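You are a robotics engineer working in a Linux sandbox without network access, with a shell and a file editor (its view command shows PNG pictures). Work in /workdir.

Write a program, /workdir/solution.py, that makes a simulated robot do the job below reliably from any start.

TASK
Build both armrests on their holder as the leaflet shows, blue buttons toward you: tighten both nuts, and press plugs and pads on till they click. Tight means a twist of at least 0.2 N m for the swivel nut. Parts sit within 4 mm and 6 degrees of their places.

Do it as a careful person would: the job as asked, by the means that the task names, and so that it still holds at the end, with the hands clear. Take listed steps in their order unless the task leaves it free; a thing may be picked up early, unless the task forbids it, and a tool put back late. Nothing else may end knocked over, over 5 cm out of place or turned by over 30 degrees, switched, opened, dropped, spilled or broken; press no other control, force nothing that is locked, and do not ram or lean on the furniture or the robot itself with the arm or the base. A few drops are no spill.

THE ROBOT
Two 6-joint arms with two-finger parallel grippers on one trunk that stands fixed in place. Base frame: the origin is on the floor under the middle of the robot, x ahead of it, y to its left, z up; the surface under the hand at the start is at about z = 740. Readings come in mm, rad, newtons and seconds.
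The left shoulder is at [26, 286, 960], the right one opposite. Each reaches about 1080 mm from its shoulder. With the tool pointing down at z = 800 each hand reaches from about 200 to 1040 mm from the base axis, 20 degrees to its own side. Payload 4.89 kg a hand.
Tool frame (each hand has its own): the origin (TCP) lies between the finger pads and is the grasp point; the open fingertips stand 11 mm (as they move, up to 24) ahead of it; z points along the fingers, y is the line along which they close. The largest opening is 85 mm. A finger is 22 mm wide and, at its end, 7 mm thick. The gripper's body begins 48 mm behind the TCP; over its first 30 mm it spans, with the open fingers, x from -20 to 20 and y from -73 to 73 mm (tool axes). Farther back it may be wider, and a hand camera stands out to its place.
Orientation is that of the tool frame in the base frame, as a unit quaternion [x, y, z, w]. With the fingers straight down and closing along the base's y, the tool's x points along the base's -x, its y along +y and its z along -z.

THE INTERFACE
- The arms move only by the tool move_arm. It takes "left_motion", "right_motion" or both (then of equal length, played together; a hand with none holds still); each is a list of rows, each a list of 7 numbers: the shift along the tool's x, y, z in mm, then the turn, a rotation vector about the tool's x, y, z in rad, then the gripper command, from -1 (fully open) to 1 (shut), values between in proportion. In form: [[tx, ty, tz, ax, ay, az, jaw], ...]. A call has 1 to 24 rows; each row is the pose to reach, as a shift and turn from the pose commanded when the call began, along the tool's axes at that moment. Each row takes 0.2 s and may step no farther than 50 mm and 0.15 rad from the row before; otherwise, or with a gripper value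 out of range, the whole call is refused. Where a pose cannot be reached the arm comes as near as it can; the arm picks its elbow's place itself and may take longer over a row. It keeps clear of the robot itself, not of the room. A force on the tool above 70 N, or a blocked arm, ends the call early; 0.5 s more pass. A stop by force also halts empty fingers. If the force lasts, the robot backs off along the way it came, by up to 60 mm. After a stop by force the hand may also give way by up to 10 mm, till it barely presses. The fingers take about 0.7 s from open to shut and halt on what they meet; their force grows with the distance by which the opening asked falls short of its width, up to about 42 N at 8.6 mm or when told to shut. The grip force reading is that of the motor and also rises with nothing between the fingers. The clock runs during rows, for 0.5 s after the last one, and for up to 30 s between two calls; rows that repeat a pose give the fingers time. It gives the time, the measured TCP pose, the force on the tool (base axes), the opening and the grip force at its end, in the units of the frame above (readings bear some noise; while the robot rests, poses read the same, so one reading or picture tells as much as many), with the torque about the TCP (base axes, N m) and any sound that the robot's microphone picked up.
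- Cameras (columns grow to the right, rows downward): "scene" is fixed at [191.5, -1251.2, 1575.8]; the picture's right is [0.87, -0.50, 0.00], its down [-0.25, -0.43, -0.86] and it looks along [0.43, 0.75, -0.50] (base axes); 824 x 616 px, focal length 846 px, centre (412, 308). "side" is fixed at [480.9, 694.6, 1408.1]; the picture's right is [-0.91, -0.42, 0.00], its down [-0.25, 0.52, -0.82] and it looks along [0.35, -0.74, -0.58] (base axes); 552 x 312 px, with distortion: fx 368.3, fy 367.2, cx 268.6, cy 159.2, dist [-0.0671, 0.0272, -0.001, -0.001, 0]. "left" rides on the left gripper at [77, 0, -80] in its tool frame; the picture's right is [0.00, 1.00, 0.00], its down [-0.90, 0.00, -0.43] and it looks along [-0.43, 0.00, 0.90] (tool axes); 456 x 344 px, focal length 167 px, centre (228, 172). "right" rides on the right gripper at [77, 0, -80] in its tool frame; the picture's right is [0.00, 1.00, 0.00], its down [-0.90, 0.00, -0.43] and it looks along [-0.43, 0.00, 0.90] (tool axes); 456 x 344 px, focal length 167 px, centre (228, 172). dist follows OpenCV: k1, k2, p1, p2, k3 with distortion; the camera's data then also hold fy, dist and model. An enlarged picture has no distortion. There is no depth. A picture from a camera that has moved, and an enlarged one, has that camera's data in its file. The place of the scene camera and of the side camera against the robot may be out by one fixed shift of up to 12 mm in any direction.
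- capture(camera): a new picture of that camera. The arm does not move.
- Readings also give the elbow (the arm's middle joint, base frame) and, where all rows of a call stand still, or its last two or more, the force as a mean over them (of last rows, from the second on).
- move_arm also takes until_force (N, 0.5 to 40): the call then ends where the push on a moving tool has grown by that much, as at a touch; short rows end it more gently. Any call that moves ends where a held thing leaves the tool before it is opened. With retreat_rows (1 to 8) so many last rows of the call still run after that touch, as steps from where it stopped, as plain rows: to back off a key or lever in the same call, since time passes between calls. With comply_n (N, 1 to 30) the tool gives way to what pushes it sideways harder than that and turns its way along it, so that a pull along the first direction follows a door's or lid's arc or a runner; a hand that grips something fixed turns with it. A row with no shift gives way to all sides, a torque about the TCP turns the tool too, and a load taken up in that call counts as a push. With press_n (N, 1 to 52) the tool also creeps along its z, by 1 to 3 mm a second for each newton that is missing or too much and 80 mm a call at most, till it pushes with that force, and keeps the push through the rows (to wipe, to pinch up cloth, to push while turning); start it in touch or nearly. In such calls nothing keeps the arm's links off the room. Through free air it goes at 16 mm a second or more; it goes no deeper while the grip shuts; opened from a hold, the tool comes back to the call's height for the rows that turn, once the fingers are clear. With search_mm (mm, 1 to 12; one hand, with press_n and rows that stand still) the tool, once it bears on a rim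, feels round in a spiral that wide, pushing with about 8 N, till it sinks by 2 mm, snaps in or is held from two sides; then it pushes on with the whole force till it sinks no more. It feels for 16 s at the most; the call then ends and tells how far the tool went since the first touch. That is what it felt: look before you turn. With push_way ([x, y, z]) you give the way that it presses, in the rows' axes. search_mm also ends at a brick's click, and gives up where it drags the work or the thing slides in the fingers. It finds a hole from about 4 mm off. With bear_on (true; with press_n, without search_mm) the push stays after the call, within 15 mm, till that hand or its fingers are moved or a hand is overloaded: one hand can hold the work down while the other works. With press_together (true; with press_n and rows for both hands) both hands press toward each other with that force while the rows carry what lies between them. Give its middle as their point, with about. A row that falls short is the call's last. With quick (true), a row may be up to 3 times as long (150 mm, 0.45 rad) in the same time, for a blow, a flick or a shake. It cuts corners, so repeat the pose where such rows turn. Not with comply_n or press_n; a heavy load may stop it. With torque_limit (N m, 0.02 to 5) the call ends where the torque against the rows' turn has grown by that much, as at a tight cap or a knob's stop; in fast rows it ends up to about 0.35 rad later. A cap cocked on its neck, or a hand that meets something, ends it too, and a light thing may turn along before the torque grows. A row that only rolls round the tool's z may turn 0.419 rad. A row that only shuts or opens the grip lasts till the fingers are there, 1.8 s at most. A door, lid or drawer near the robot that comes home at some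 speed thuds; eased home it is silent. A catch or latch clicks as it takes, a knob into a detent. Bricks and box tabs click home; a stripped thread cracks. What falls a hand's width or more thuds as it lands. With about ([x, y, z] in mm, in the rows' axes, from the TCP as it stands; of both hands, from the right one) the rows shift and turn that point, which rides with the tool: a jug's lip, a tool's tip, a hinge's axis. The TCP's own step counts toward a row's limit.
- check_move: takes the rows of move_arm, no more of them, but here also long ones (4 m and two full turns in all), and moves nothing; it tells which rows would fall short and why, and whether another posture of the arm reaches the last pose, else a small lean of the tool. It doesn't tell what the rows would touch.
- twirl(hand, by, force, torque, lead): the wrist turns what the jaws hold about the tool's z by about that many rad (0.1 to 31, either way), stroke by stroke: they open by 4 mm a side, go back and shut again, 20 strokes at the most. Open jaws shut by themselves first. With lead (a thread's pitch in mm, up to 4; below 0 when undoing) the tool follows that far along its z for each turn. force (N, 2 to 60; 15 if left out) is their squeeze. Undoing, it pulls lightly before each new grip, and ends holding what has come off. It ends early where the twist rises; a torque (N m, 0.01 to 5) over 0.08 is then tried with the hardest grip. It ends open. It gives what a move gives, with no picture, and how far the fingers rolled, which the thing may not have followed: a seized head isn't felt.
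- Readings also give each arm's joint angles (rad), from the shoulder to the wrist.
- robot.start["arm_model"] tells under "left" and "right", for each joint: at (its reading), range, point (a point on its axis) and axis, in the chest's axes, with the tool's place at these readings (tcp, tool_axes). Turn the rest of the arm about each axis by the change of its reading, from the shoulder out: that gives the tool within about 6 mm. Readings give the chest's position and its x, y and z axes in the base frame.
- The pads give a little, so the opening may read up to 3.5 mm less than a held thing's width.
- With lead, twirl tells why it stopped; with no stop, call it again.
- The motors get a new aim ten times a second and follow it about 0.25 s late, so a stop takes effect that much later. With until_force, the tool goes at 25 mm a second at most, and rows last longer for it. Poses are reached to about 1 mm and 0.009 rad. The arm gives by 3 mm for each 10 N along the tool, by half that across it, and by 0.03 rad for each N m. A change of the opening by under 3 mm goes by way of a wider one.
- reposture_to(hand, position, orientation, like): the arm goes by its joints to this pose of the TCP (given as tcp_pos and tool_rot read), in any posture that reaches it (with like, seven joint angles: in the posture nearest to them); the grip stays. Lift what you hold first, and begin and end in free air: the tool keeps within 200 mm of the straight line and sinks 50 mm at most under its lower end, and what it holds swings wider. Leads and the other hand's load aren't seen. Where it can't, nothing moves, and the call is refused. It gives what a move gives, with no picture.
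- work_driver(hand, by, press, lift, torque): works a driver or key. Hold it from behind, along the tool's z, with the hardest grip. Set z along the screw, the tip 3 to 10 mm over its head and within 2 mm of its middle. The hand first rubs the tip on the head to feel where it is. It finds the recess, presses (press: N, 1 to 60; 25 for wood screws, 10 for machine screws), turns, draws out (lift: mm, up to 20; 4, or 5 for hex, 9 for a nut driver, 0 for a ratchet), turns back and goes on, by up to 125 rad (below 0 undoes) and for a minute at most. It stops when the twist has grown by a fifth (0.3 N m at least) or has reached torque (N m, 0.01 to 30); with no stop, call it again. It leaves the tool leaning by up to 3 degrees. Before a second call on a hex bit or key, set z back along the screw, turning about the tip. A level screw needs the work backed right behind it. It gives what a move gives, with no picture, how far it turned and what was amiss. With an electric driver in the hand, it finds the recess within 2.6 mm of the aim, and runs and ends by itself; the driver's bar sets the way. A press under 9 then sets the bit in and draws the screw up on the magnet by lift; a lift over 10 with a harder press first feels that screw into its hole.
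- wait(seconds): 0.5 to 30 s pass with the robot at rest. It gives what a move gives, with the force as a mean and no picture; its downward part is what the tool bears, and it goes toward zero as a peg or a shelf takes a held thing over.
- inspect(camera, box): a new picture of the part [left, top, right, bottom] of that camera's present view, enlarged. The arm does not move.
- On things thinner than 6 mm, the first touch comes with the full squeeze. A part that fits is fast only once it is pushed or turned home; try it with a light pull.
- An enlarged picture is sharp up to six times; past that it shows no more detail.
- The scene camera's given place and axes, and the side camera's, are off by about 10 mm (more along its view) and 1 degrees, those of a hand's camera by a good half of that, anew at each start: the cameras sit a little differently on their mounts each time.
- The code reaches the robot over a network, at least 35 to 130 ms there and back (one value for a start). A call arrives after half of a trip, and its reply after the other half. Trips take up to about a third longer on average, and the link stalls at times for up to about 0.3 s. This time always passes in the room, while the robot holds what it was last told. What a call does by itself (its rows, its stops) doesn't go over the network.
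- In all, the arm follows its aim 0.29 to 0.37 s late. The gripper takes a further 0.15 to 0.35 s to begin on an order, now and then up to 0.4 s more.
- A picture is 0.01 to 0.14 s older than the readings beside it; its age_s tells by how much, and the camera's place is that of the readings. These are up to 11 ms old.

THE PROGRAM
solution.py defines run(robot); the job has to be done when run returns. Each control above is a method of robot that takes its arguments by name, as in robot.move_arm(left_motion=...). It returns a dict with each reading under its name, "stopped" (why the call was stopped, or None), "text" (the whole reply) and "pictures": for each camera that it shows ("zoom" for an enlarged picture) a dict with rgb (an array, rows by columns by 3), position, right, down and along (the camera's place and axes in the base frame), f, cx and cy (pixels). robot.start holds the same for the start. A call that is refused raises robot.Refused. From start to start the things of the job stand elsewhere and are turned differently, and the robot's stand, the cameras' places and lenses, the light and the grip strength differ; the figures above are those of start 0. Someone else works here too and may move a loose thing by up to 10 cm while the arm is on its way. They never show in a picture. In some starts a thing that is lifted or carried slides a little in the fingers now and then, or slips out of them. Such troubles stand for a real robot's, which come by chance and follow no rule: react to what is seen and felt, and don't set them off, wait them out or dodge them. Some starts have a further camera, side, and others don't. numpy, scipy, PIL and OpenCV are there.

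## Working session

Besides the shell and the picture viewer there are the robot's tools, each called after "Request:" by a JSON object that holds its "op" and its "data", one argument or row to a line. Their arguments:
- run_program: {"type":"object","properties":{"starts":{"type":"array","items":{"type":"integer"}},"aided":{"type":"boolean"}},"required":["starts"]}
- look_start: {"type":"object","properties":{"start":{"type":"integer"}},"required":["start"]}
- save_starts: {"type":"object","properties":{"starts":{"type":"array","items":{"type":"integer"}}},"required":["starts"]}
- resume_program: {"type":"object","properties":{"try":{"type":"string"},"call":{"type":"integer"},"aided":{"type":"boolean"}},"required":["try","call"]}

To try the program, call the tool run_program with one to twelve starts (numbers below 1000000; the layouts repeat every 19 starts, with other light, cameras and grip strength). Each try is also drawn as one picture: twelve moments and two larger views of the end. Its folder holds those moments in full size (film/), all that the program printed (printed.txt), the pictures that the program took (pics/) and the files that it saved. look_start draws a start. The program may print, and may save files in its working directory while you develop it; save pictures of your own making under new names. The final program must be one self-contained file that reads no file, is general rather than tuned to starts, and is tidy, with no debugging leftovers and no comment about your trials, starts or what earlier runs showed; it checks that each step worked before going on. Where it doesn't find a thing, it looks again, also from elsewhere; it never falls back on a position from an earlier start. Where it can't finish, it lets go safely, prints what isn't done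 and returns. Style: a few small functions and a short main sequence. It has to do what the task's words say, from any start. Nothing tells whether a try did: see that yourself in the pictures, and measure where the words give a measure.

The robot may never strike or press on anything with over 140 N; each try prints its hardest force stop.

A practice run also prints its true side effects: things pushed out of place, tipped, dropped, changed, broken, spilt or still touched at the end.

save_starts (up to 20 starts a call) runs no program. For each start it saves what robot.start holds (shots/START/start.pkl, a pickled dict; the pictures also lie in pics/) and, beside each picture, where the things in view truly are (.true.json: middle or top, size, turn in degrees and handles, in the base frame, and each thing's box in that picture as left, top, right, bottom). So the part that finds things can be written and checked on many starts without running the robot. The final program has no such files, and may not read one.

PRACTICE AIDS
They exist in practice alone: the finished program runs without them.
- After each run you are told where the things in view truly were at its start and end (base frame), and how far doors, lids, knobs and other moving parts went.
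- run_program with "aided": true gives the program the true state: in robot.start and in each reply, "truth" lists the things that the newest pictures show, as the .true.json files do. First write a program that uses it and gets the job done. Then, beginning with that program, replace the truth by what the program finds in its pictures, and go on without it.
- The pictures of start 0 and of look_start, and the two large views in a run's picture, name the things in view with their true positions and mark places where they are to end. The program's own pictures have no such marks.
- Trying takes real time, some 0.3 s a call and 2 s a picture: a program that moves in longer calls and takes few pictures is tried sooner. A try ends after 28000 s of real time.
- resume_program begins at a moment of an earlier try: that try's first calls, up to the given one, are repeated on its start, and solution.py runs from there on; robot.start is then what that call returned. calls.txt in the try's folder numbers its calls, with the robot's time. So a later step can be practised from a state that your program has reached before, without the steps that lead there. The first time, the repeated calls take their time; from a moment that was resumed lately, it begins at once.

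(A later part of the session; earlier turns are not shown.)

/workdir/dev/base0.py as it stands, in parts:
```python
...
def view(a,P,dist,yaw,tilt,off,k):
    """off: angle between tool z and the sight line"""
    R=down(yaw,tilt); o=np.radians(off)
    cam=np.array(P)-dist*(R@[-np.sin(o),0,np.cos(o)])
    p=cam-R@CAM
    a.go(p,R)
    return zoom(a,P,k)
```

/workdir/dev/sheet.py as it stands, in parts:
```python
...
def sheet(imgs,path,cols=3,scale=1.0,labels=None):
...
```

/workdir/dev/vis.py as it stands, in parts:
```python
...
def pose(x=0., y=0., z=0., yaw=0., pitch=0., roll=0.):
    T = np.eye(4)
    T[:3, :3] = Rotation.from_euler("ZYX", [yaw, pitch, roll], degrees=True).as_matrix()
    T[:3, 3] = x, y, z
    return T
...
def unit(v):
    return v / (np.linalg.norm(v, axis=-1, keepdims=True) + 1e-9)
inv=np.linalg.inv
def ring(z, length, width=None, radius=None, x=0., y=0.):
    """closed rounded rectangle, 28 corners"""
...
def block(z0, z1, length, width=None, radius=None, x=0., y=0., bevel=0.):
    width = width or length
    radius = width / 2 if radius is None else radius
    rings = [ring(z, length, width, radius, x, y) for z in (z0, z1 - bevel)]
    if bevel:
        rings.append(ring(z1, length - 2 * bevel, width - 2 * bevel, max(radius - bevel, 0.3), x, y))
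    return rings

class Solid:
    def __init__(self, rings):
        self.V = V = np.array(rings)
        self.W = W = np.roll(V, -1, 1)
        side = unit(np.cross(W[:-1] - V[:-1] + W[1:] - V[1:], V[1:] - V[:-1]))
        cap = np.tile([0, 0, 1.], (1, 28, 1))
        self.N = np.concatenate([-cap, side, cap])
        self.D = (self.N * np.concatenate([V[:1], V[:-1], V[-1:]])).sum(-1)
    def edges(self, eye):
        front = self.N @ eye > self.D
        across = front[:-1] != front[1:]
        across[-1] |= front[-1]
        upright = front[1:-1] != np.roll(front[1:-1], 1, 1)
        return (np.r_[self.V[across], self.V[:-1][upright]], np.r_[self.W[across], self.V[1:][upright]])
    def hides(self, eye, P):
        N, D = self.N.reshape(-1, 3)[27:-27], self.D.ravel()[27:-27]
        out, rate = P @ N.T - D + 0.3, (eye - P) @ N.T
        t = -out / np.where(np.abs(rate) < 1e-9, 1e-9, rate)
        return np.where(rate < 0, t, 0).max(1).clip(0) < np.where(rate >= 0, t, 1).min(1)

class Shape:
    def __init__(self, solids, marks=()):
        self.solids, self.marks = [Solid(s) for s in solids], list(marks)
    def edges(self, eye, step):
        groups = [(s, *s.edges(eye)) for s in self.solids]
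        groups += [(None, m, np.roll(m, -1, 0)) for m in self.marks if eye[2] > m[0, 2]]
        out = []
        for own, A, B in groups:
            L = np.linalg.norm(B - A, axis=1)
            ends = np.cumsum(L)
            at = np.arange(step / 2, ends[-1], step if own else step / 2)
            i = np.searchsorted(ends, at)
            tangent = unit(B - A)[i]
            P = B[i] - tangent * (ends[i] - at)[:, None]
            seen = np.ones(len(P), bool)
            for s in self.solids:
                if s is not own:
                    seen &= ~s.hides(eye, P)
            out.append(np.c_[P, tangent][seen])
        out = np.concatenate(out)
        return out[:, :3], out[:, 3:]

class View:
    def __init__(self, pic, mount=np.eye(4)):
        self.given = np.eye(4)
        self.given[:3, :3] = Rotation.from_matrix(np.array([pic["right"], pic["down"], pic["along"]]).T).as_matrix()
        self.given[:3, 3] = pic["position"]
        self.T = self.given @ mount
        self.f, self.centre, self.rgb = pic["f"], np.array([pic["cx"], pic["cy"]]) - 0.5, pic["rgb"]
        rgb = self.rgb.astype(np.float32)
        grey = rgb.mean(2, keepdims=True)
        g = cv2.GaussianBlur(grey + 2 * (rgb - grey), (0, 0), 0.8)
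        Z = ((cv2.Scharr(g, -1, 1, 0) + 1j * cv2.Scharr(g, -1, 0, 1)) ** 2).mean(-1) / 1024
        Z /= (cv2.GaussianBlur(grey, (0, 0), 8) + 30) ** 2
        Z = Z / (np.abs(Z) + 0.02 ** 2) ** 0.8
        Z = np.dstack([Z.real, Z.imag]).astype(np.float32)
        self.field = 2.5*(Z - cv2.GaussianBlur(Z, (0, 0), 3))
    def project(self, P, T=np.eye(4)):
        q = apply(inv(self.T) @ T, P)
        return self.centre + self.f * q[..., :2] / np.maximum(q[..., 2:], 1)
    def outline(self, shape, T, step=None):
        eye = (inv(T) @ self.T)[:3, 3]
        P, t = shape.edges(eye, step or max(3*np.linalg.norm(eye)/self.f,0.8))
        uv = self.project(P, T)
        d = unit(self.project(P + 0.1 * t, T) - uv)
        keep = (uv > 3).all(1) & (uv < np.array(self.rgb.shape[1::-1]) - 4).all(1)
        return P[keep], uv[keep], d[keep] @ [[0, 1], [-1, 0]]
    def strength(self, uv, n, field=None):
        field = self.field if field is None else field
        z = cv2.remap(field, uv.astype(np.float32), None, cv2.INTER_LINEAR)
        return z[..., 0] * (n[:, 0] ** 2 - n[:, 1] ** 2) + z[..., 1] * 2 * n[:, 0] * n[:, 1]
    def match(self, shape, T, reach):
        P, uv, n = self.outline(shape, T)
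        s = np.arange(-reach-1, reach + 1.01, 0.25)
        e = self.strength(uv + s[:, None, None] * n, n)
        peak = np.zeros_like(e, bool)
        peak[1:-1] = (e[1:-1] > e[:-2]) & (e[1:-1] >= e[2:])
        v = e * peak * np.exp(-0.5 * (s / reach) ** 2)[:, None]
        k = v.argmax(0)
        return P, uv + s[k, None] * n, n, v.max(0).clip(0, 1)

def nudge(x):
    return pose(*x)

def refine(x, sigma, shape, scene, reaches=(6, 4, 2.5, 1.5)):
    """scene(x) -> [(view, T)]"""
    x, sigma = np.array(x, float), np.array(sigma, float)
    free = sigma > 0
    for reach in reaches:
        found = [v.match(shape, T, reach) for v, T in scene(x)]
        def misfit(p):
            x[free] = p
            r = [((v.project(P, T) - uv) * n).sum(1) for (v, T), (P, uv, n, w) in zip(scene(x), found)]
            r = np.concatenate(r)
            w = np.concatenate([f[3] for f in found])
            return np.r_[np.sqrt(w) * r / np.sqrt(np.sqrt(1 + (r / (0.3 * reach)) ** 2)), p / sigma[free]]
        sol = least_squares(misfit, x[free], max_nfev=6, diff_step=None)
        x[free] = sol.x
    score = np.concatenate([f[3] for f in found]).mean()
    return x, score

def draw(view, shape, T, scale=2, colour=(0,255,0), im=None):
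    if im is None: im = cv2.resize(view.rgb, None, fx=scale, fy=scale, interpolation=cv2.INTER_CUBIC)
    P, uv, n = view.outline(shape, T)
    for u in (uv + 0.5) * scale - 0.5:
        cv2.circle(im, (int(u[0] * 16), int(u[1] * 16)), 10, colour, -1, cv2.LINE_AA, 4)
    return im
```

View /workdir/pics/a.png

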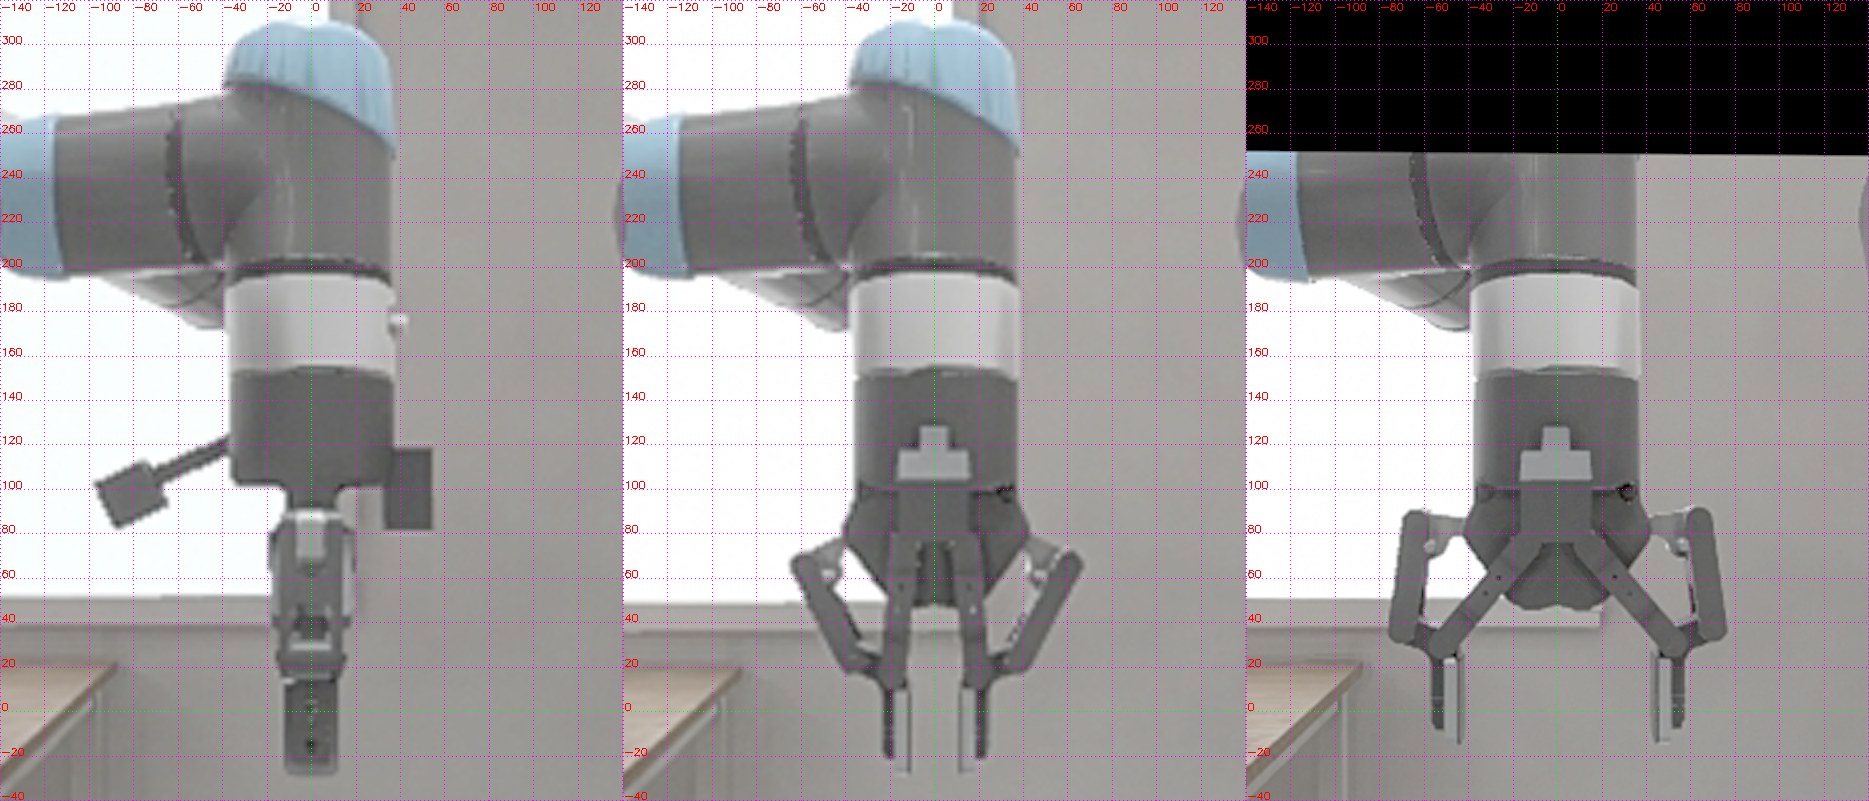

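View /workdir/pics/b.png

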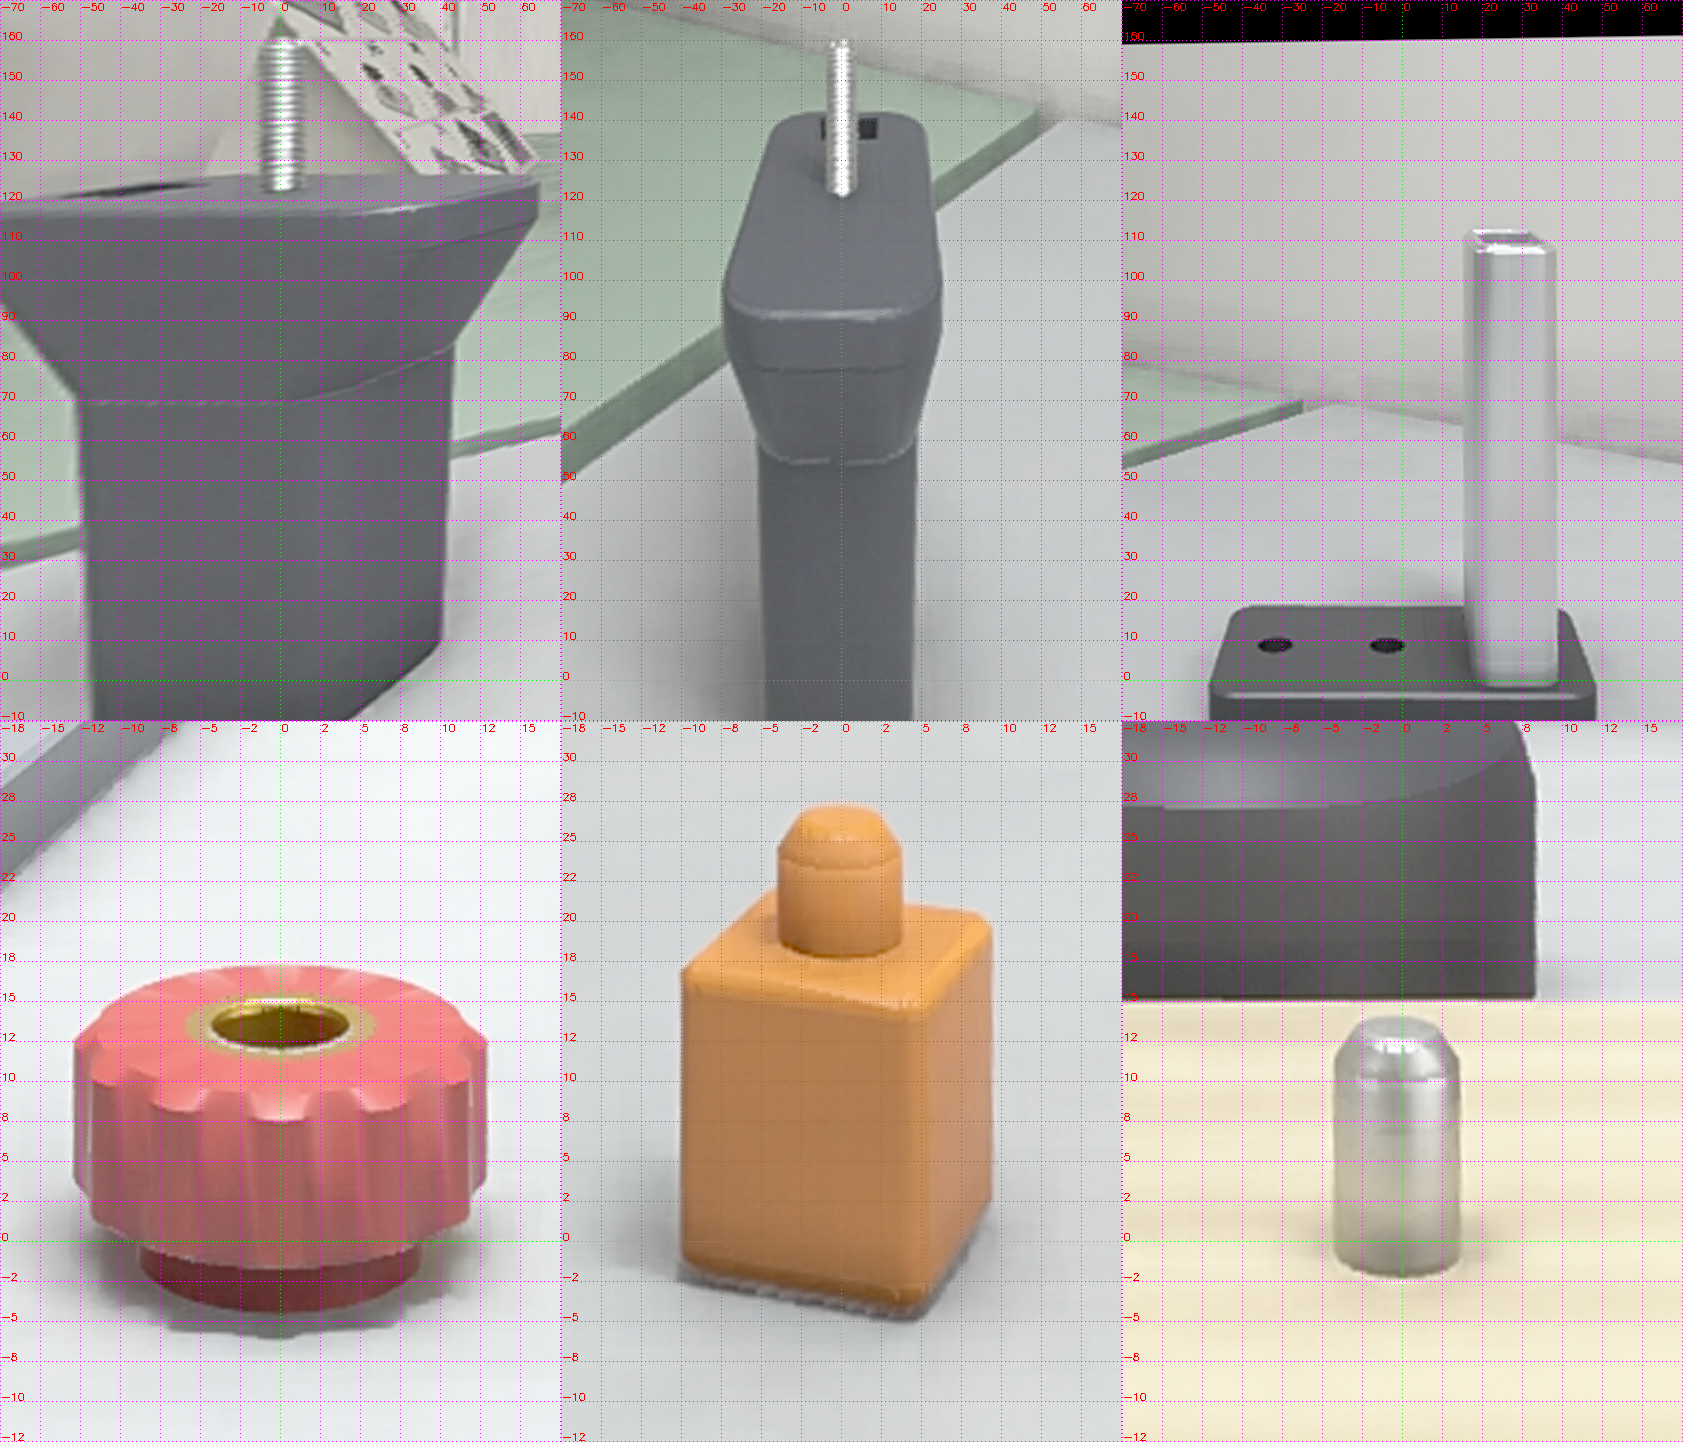

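```bash
cd /workdir; export OMP_NUM_THREADS=1 OPENBLAS_NUM_THREADS=1; python3 - <<'EOF'
s=open('dev/vis.py').read()
a=s.index("class Solid:"); b=s.index("class View:")
s=s[:a]+'''class Shape:
    def __init__(self, solids, marks=(), counts=None):
        edges, self.faces = [], []
        for k, rings in enumerate(solids):
            V = np.array(rings)
            W, cap = np.roll(V, -1, 1), np.tile([0, 0, 1.], (1, 28, 1))
            side = unit(np.cross(W[:-1] - V[:-1] + W[1:] - V[1:], V[1:] - V[:-1]))
            N = np.concatenate([-cap, side, cap])
            crease = np.zeros((len(V), 28, 1))
            crease[-1] = 1
            edges.append(np.dstack([V, W, N[:-1], N[1:], crease, np.full_like(crease, k)]))
            edges.append(np.dstack([V[:-1], V[1:], side, np.roll(side, 1, 1), 0 * crease[1:], np.full_like(crease[1:], k)]))
            D = (N * np.concatenate([V[:1], V[:-1], V[-1:]])).sum(-1)
            self.faces.append((N.reshape(-1, 3)[27:-27], D.ravel()[27:-27]))
        for m in marks:
            edges.append(np.c_[m, np.roll(m, -1, 0), np.tile([0, 0, 1, 0, 0, 1, 2, -1], (28, 1))])
        E = np.concatenate([e.reshape(-1, 14) for e in edges])
        length = np.linalg.norm(E[:, 3:6] - E[:, :3], axis=1)
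        self.counts = n = np.ceil(length / 1.5).astype(int).clip(1) if counts is None else counts
        at = np.concatenate([(np.arange(k) + 0.5) / k for k in n])[:, None]
        E = np.repeat(E, n, 0)
        self.P, self.tangent = E[:, :3] * (1 - at) + E[:, 3:6] * at, unit(E[:, 3:6] - E[:, :3])
        self.N1, self.N2, self.crease, self.owner = E[:, 6:9], E[:, 9:12], E[:, 12], E[:, 13]
        self.weight = np.repeat(length / n, n) * np.maximum(self.crease, 1)

    def visible(self, eye):
        sight = eye - self.P
        f1, f2 = (sight * self.N1).sum(1) > 0, (sight * self.N2).sum(1) > 0
        i = np.flatnonzero((f1 != f2) | (f2 & (self.crease > 0)))
        for k, (N, D) in enumerate(self.faces):
            rate = sight[i] @ N.T + 1e-9
            t = (D - 0.3 - self.P[i] @ N.T) / rate
            hidden = np.where(rate < 0, t, 0).max(1).clip(0) < np.where(rate > 0, t, 1).min(1)
            i = i[~hidden | (self.owner[i] == k)]
        return i

'''+s[b:]
a=s.index("    def outline"); b=s.index("    def strength")
s=s[:a]+'''    def outline(self, shape, T):
        i = shape.visible((inv(T) @ self.T)[:3, 3])
        uv = self.project(shape.P[i], T)
        d = self.project(shape.P[i] + 0.1 * shape.tangent[i], T) - uv
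        w = shape.weight[i] * np.linalg.norm(d, axis=1) * 10 / 3
        keep = (uv > 3).all(1) & (uv < np.array(self.rgb.shape[1::-1]) - 4).all(1)
        return i[keep], uv[keep], unit(d[keep]) @ [[0, 1], [-1, 0]], w[keep]
'''+s[b:]
a=s.index("    def match"); b=s.index("def draw")
s=s[:a]+'''    def match(self, shape, T, reach):
        i, uv, n, w = self.outline(shape, T)
        if len(i)==0: return i,uv,n,w,w
        s = np.arange(-reach-1, reach + 1.01, 0.2)
        e = self.strength(uv + s[:, None, None] * n, n)
        peak = np.zeros_like(e, bool)
        peak[1:-1] = (e[1:-1] > e[:-2]) & (e[1:-1] >= e[2:])
        v = e * peak * np.exp(-0.5 * (s / reach) ** 2)[:, None]
        return i, uv + s[v.argmax(0), None] * n, n, w, v.max(0).clip(0, 1)

def refine(x, sigma, scene, reaches=(6, 4, 2.5, 1.5, 1.5)):
    """scene(x) -> [(view, shape, T)]"""
    x, sigma = np.array(x, float), np.array(sigma, float)
    free = np.flatnonzero(sigma); x0=x.copy()
    for reach in reaches:
        found = [v.match(shape, T, reach) for v, shape, T in scene(x)]
        def misfit(x):
            return np.concatenate([((v.project(shape.P[i], T) - uv) * n).sum(1) for (v, shape, T), (i, uv, n, _, _) in zip(scene(x), found)])
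        length, strength = (np.concatenate([f[k] for f in found]) for k in (3, 4))
        r = misfit(x)
        J = np.array([(misfit(x + d) - r) / 0.01 for d in 0.01 * np.eye(len(x))[free]]).T
        step, prior = np.zeros(len(free)), 1 / sigma[free] ** 2
        for _ in range(5):
            w = length * strength / (1 + ((r + J @ step) / (0.4 * reach)) ** 2)
            step = -np.linalg.solve(J.T * w @ J + np.diag(prior), J.T @ (w * r) + prior * (x-x0)[free])
        x[free] += step
    return x, length @ strength / (length.sum() + 1e-9)

'''+s[b:]
s=s.replace("P, uv, n = view.outline(shape, T)","P, uv, n, w = view.outline(shape, T)")
open('dev/vis.py','w').write(s)
EOF
cat > dev/shapefit.py <<'EOF'
import sys; sys.path.insert(0,'/workdir/dev')
import pickle,time; from sheet import sheet; from vis import *
V=pickle.load(open('/workdir/runs/006_start0/views.pkl','rb'))
V5=pickle.load(open('/workdir/runs/005_start0/views.pkl','rb'))
m1=np.load('/workdir/dev/m1r.npy')
def shapefit(name,build,q0,fixed,views,T0,xs=(3,3,0,3),reaches=(8,5,3,2,1.5,1.5),sig=0.5):
    names=list(q0); nq=len(names); counts=Shape(*build(**q0)).counts
    def scene(x):
        sh=Shape(*build(**dict(zip(names,x[:nq]))),counts=counts)
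        return [(v,sh,T0@pose(*x[nq:])) for v in views]
    x0=np.r_[[q0[n] for n in names],np.zeros(len(xs))]
    x,s=refine(x0,[0]*nq+list(xs),scene,(12,8,5,3)); print(name,'pose',x[nq:],s)
    x,s=refine(x,[0 if n in fixed else sig for n in names]+list(xs),scene,reaches)
    print('  ',{n:round(float(a),2) for n,a in zip(names,x)},x[nq:],round(s,3))
    for v,sh,T in scene(x):
        y,s=refine(np.zeros(4),[3,3,0,xs[3]],lambda y:[(v,sh,T@pose(*y))],(3,2,1.5)); print('      ',y,round(s,2))
    return [draw(v,sh,T,1.5) for v,sh,T in scene(x)]
def vs(name,n=3,extra=()): return [View(V[name,i],m1) for i in range(n)]+[View(p,m1) for p in extra]
Z=739.7
ims=[]
which=sys.argv[1:]
if 'a' in which:
  ims+=shapefit('plug',lambda L,W,r,z0,h,b,sl,sw:([block(z0,h,L,W,r,bevel=b),block(0,z0,sl,sw,1)],[]),dict(L=45,W=23,r=4,z0=11,h=21,b=2.5,sl=34,sw=14),[],vs('plug'),pose(707.5,-129,Z,24))
  ims+=shapefit('collar',lambda L,W,r,h,b,il,iw:([block(0,h,L,W,r,bevel=b)],[ring(h,il,iw,0.1)]),dict(L=58,W=34,r=10,h=16,b=0.7,il=43,iw=21),[],vs('collar'),pose(744,-409,Z,158))
  ims+=shapefit('latch',lambda L,r,h,b,H,d,pb:([block(0,h,L,L,r,bevel=b),block(h,H,d,bevel=pb)],[]),dict(L=16,r=1.2,h=19,b=0.7,H=27,d=8,pb=2),[],vs('latch'),pose(929,-498,Z,20))
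  ims+=shapefit('nut',lambda D,z0,h,b,d,hd,bd:([block(z0,h,D,bevel=b),block(0,z0,d)],[ring(h,hd),ring(h,bd)]),dict(D=25,z0=3.5,h=14,b=1,d=18,hd=9,bd=12),[],vs('nut'),pose(761.5,-333.5,Z,0),(3,3,0,0))
  sheet(ims,'/workdir/pics/a.png',3)
if 'b' in which:
  ims=[]
  ims+=shapefit('spacer',lambda D,h,b,hd:([block(0,h,D,bevel=b)],[ring(h,hd)]),dict(D=22,h=8,b=0.7,hd=10),[],vs('spacer'),pose(682,-310,Z,0),(3,3,0,0))
  ims+=shapefit('disc',lambda D,h,b,hd:([block(0,h,D,bevel=b)],[ring(h,hd)]),dict(D=40,h=8,b=0.7,hd=9.5),[],vs('disc'),pose(839,-464,Z,0),(3,3,0,0))
  ims+=shapefit('plate',lambda L,W,r,h,b,hd,hx,px,pd,H,pb:([block(0,h,L,W,r,bevel=b)]+[block(h,H,pd,x=x,bevel=pb) for x in (-px,px)],[ring(h,hd,x=x) for x in (-hx,0,hx)]),dict(L=150,W=48,r=16,h=8,b=0.7,hd=8.8,hx=37,px=60,pd=10,H=19,pb=2),[],vs('plate'),pose(895,-370,Z,13))
  ims+=shapefit('pad',lambda L,W,r,h,H,b:([[ring(0,L,W,r),ring(h,L,W,r),ring(h+(H-h)*.7,L-2*b*.3,W-2*b*.3,r-b*.3),ring(H,L-2*b,W-2*b,r-b)]],[]),dict(L=210,W=58,r=27,h=24,H=32,b=8),[],vs('pad',3,[V['holder',i] for i in (0,3,4,7)]+[V['pegs',2]]),pose(910.5,-180,Z,112),sig=2)[:6]
  sheet(ims,'/workdir/pics/b.png',3,0.9)
if 'c' in which:
  ims=[]
  ims+=shapefit('sleeve',lambda l,w,r,z1,z2,h,L,W,R,b,H,pw,px,sd:([block(0,z1,l,w,r),[ring(z1,l,w,r),ring(z2,L,W,R),ring(h-b,L,W,R),ring(h,L-2*b,W-2*b,R-b)],block(h,H,sd,bevel=1)],[ring(h,pw,pw,0.1,x=-px)]),dict(l=60,w=36,r=10,z1=78,z2=112,h=122,L=104,W=46,R=14,b=1,H=162,pw=17.4,px=37,sd=8),[],vs('sleeve',4,[V5['sleeve',1],V5['sleeve',2]]),pose(856,-696.5,Z,144),sig=1.5)
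  ims+=shapefit('column',lambda L,W,r,y0,h,b,l,w,tr,H,tb,il,iw,h1,h2,hd:([block(0,h,L,W,r,y=-y0,bevel=b),block(h,H,l,w,tr,bevel=tb)],[ring(H,il,iw,0.1),ring(h,hd,y=-h1),ring(h,hd,y=-h2)]),dict(L=50,W=91,r=7,y0=27,h=8,b=0.8,l=42,w=20,tr=3.5,H=112,tb=1.5,il=35,iw=15,h1=30,h2=58,hd=8.8),[],vs('column',2,[V5['column',i] for i in range(3)]+[V['sleeve',2]]),pose(1006,-613.5,Z,-36)@pose(0,27),sig=1)
  sheet(ims,'/workdir/pics/c.png',3)
EOF
time python3 dev/shapefit.py a b c
```

```text
plug pose [ 0.64 -0.03  0.   -0.36] 0.3841687505674312
   {'L': 44.8, 'W': 22.93, 'r': 4.05, 'z0': 9.38, 'h': 20.8, 'b': 2.88, 'sl': 33.88, 'sw': 13.8} [ 0.86 -0.17  0.   -0.2 ] 0.394
       [ 0.04  0.01  0.   -0.02] 0.41
       [-0.04 -0.03  0.   -0.03] 0.44
       [-0.06  0.05  0.    0.12] 0.31
collar pose [-0.57 -0.36  0.    0.32] 0.4934208627215061
   {'L': 57.78, 'W': 33.81, 'r': 9.97, 'h': 15.41, 'b': 0.01, 'il': 43.13, 'iw': 21.27} [-0.73 -0.49  0.    0.35] 0.472
       [ 0.01 -0.04  0.    0.13] 0.4
       [ 0.02  0.01  0.   -0.11] 0.51
       [-0.46  0.11  0.   -0.18] 0.58
latch pose [ 0.06 -0.27  0.   -0.26] 0.41758929108113335
   {'L': 15.93, 'r': 1.61, 'h': 18.51, 'b': -0.02, 'H': 27.05, 'd': 7.89, 'pb': 1.87} [-0.14 -0.14  0.    0.28] 0.363
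       [ 0.   -0.01  0.   -0.07] 0.33
       [-0.21 -0.09  0.    0.17] 0.35
       [ 0.11  0.06  0.   -0.21] 0.44
nut pose [0.21 0.14 0.   0.  ] 0.4533802586160448
   {'D': 25.76, 'z0': 4.11, 'h': 13.77, 'b': 1.35, 'd': 18.44, 'hd': 8.49, 'bd': 12.1} [0.26 0.1  0.   0.  ] 0.425
       [-0.02  0.06  0.    0.  ] 0.43
       [ 0.06 -0.03  0.    0.  ] 0.39
       [-0.06 -0.11  0.    0.  ] 0.49
spacer pose [0.56 0.32 0.   0.  ] 0.4757490110386803
   {'D': 20.7, 'h': 7.63, 'b': 0.01, 'hd': 10.38} [0.62 0.27 0.   0.  ] 0.443
       [-0.02  0.    0.    0.  ] 0.54
       [0.2  0.13 0.   0.  ] 0.34
       [-0.07 -0.1   0.    0.  ] 0.49
disc pose [0.44 0.29 0.   0.  ] 0.4231983258680626
   {'D': 40.22, 'h': 7.07, 'b': 0.0, 'hd': 8.81} [0.6 0.2 0.  0. ] 0.501
       [ 0.03 -0.07  0.    0.  ] 0.54
       [-0.11  0.13  0.    0.  ] 0.51
       [0.07 0.07 0.   0.  ] 0.49
plate pose [ 0.1   0.32  0.   -0.43] 0.4708369961116514
   {'L': 150.38, 'W': 47.57, 'r': 15.27, 'h': 9.52, 'b': 0.06, 'hd': 8.83, 'hx': 36.97, 'px': 59.89, 'pd': 9.84, 'H': 18.73, 'pb': 1.64} [-0.19  0.44  0.   -0.39] 0.48
       [-0.05  0.06  0.    0.03] 0.49
       [ 0.08 -0.04  0.   -0.27] 0.43
       [ 0.07 -0.01  0.    0.12] 0.55
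pad pose [ 3.35 -1.45  0.    0.55] 0.44798793632133965
   {'L': 214.35, 'W': 56.85, 'r': 24.16, 'h': 18.47, 'H': 29.13, 'b': 3.29} [ 1.24 -1.57  0.    0.51] 0.495
       [-0.18  0.06  0.    0.04] 0.55
       [ 0.08 -0.13  0.   -0.02] 0.62
       [-0.04  0.42  0.    0.19] 0.37
       [ 0.12  0.12  0.   -0.02] 0.6
       [0.23 0.83 0.   0.65] 0.44
       [-0.11  0.14  0.   -0.15] 0.56
       [0.98 1.13 0.   0.21] 0.51
       [-0.08 -0.49  0.    0.08] 0.32
sleeve pose [-0.34 -0.06  0.   -0.36] 0.6293362753212022
   {'l': 57.57, 'w': 35.67, 'r': 9.77, 'z1': 76.19, 'z2': 112.37, 'h': 122.26, 'L': 103.46, 'W': 45.76, 'R': 13.88, 'b': 0.04, 'H': 161.39, 'pw': 17.41, 'px': 37.46, 'sd': 7.96} [ 0.07 -0.04  0.   -0.34] 0.483
       [ 0.03 -0.08  0.   -0.03] 0.75
       [ 0.16 -0.02  0.    0.2 ] 0.61
       [-0.22  0.01  0.   -0.04] 0.56
       [0.02 0.47 0.   0.31] 0.49
       [-0.29  0.36  0.    0.21] 0.55
       [ 0.03 -0.02  0.   -0.19] 0.64
column pose [-0.43 -0.47  0.    1.09] 0.5968814159305674
   {'L': 49.77, 'W': 90.6, 'r': 6.93, 'y0': 26.64, 'h': 8.51, 'b': -0.1, 'l': 39.98, 'w': 19.9, 'tr': 3.27, 'H': 111.54, 'tb': 2.96, 'il': 33.86, 'iw': 14.08, 'h1': 29.87, 'h2': 57.95, 'hd': 9.18} [-0.53 -0.54  0.    0.59] 0.602
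       [-0.62 -0.23  0.    0.29] 0.61
       [ 0.09 -0.05  0.   -0.06] 0.52
       [-0.15  0.07  0.   -0.12] 0.55
       [ 0.15  0.06  0.   -0.02] 0.58
       [0.21 0.27 0.   0.03] 0.61
       [-0.22  0.37  0.   -0.04] 0.61
real	0m13.494s
user	0m12.397s
sys	0m0.410s
```

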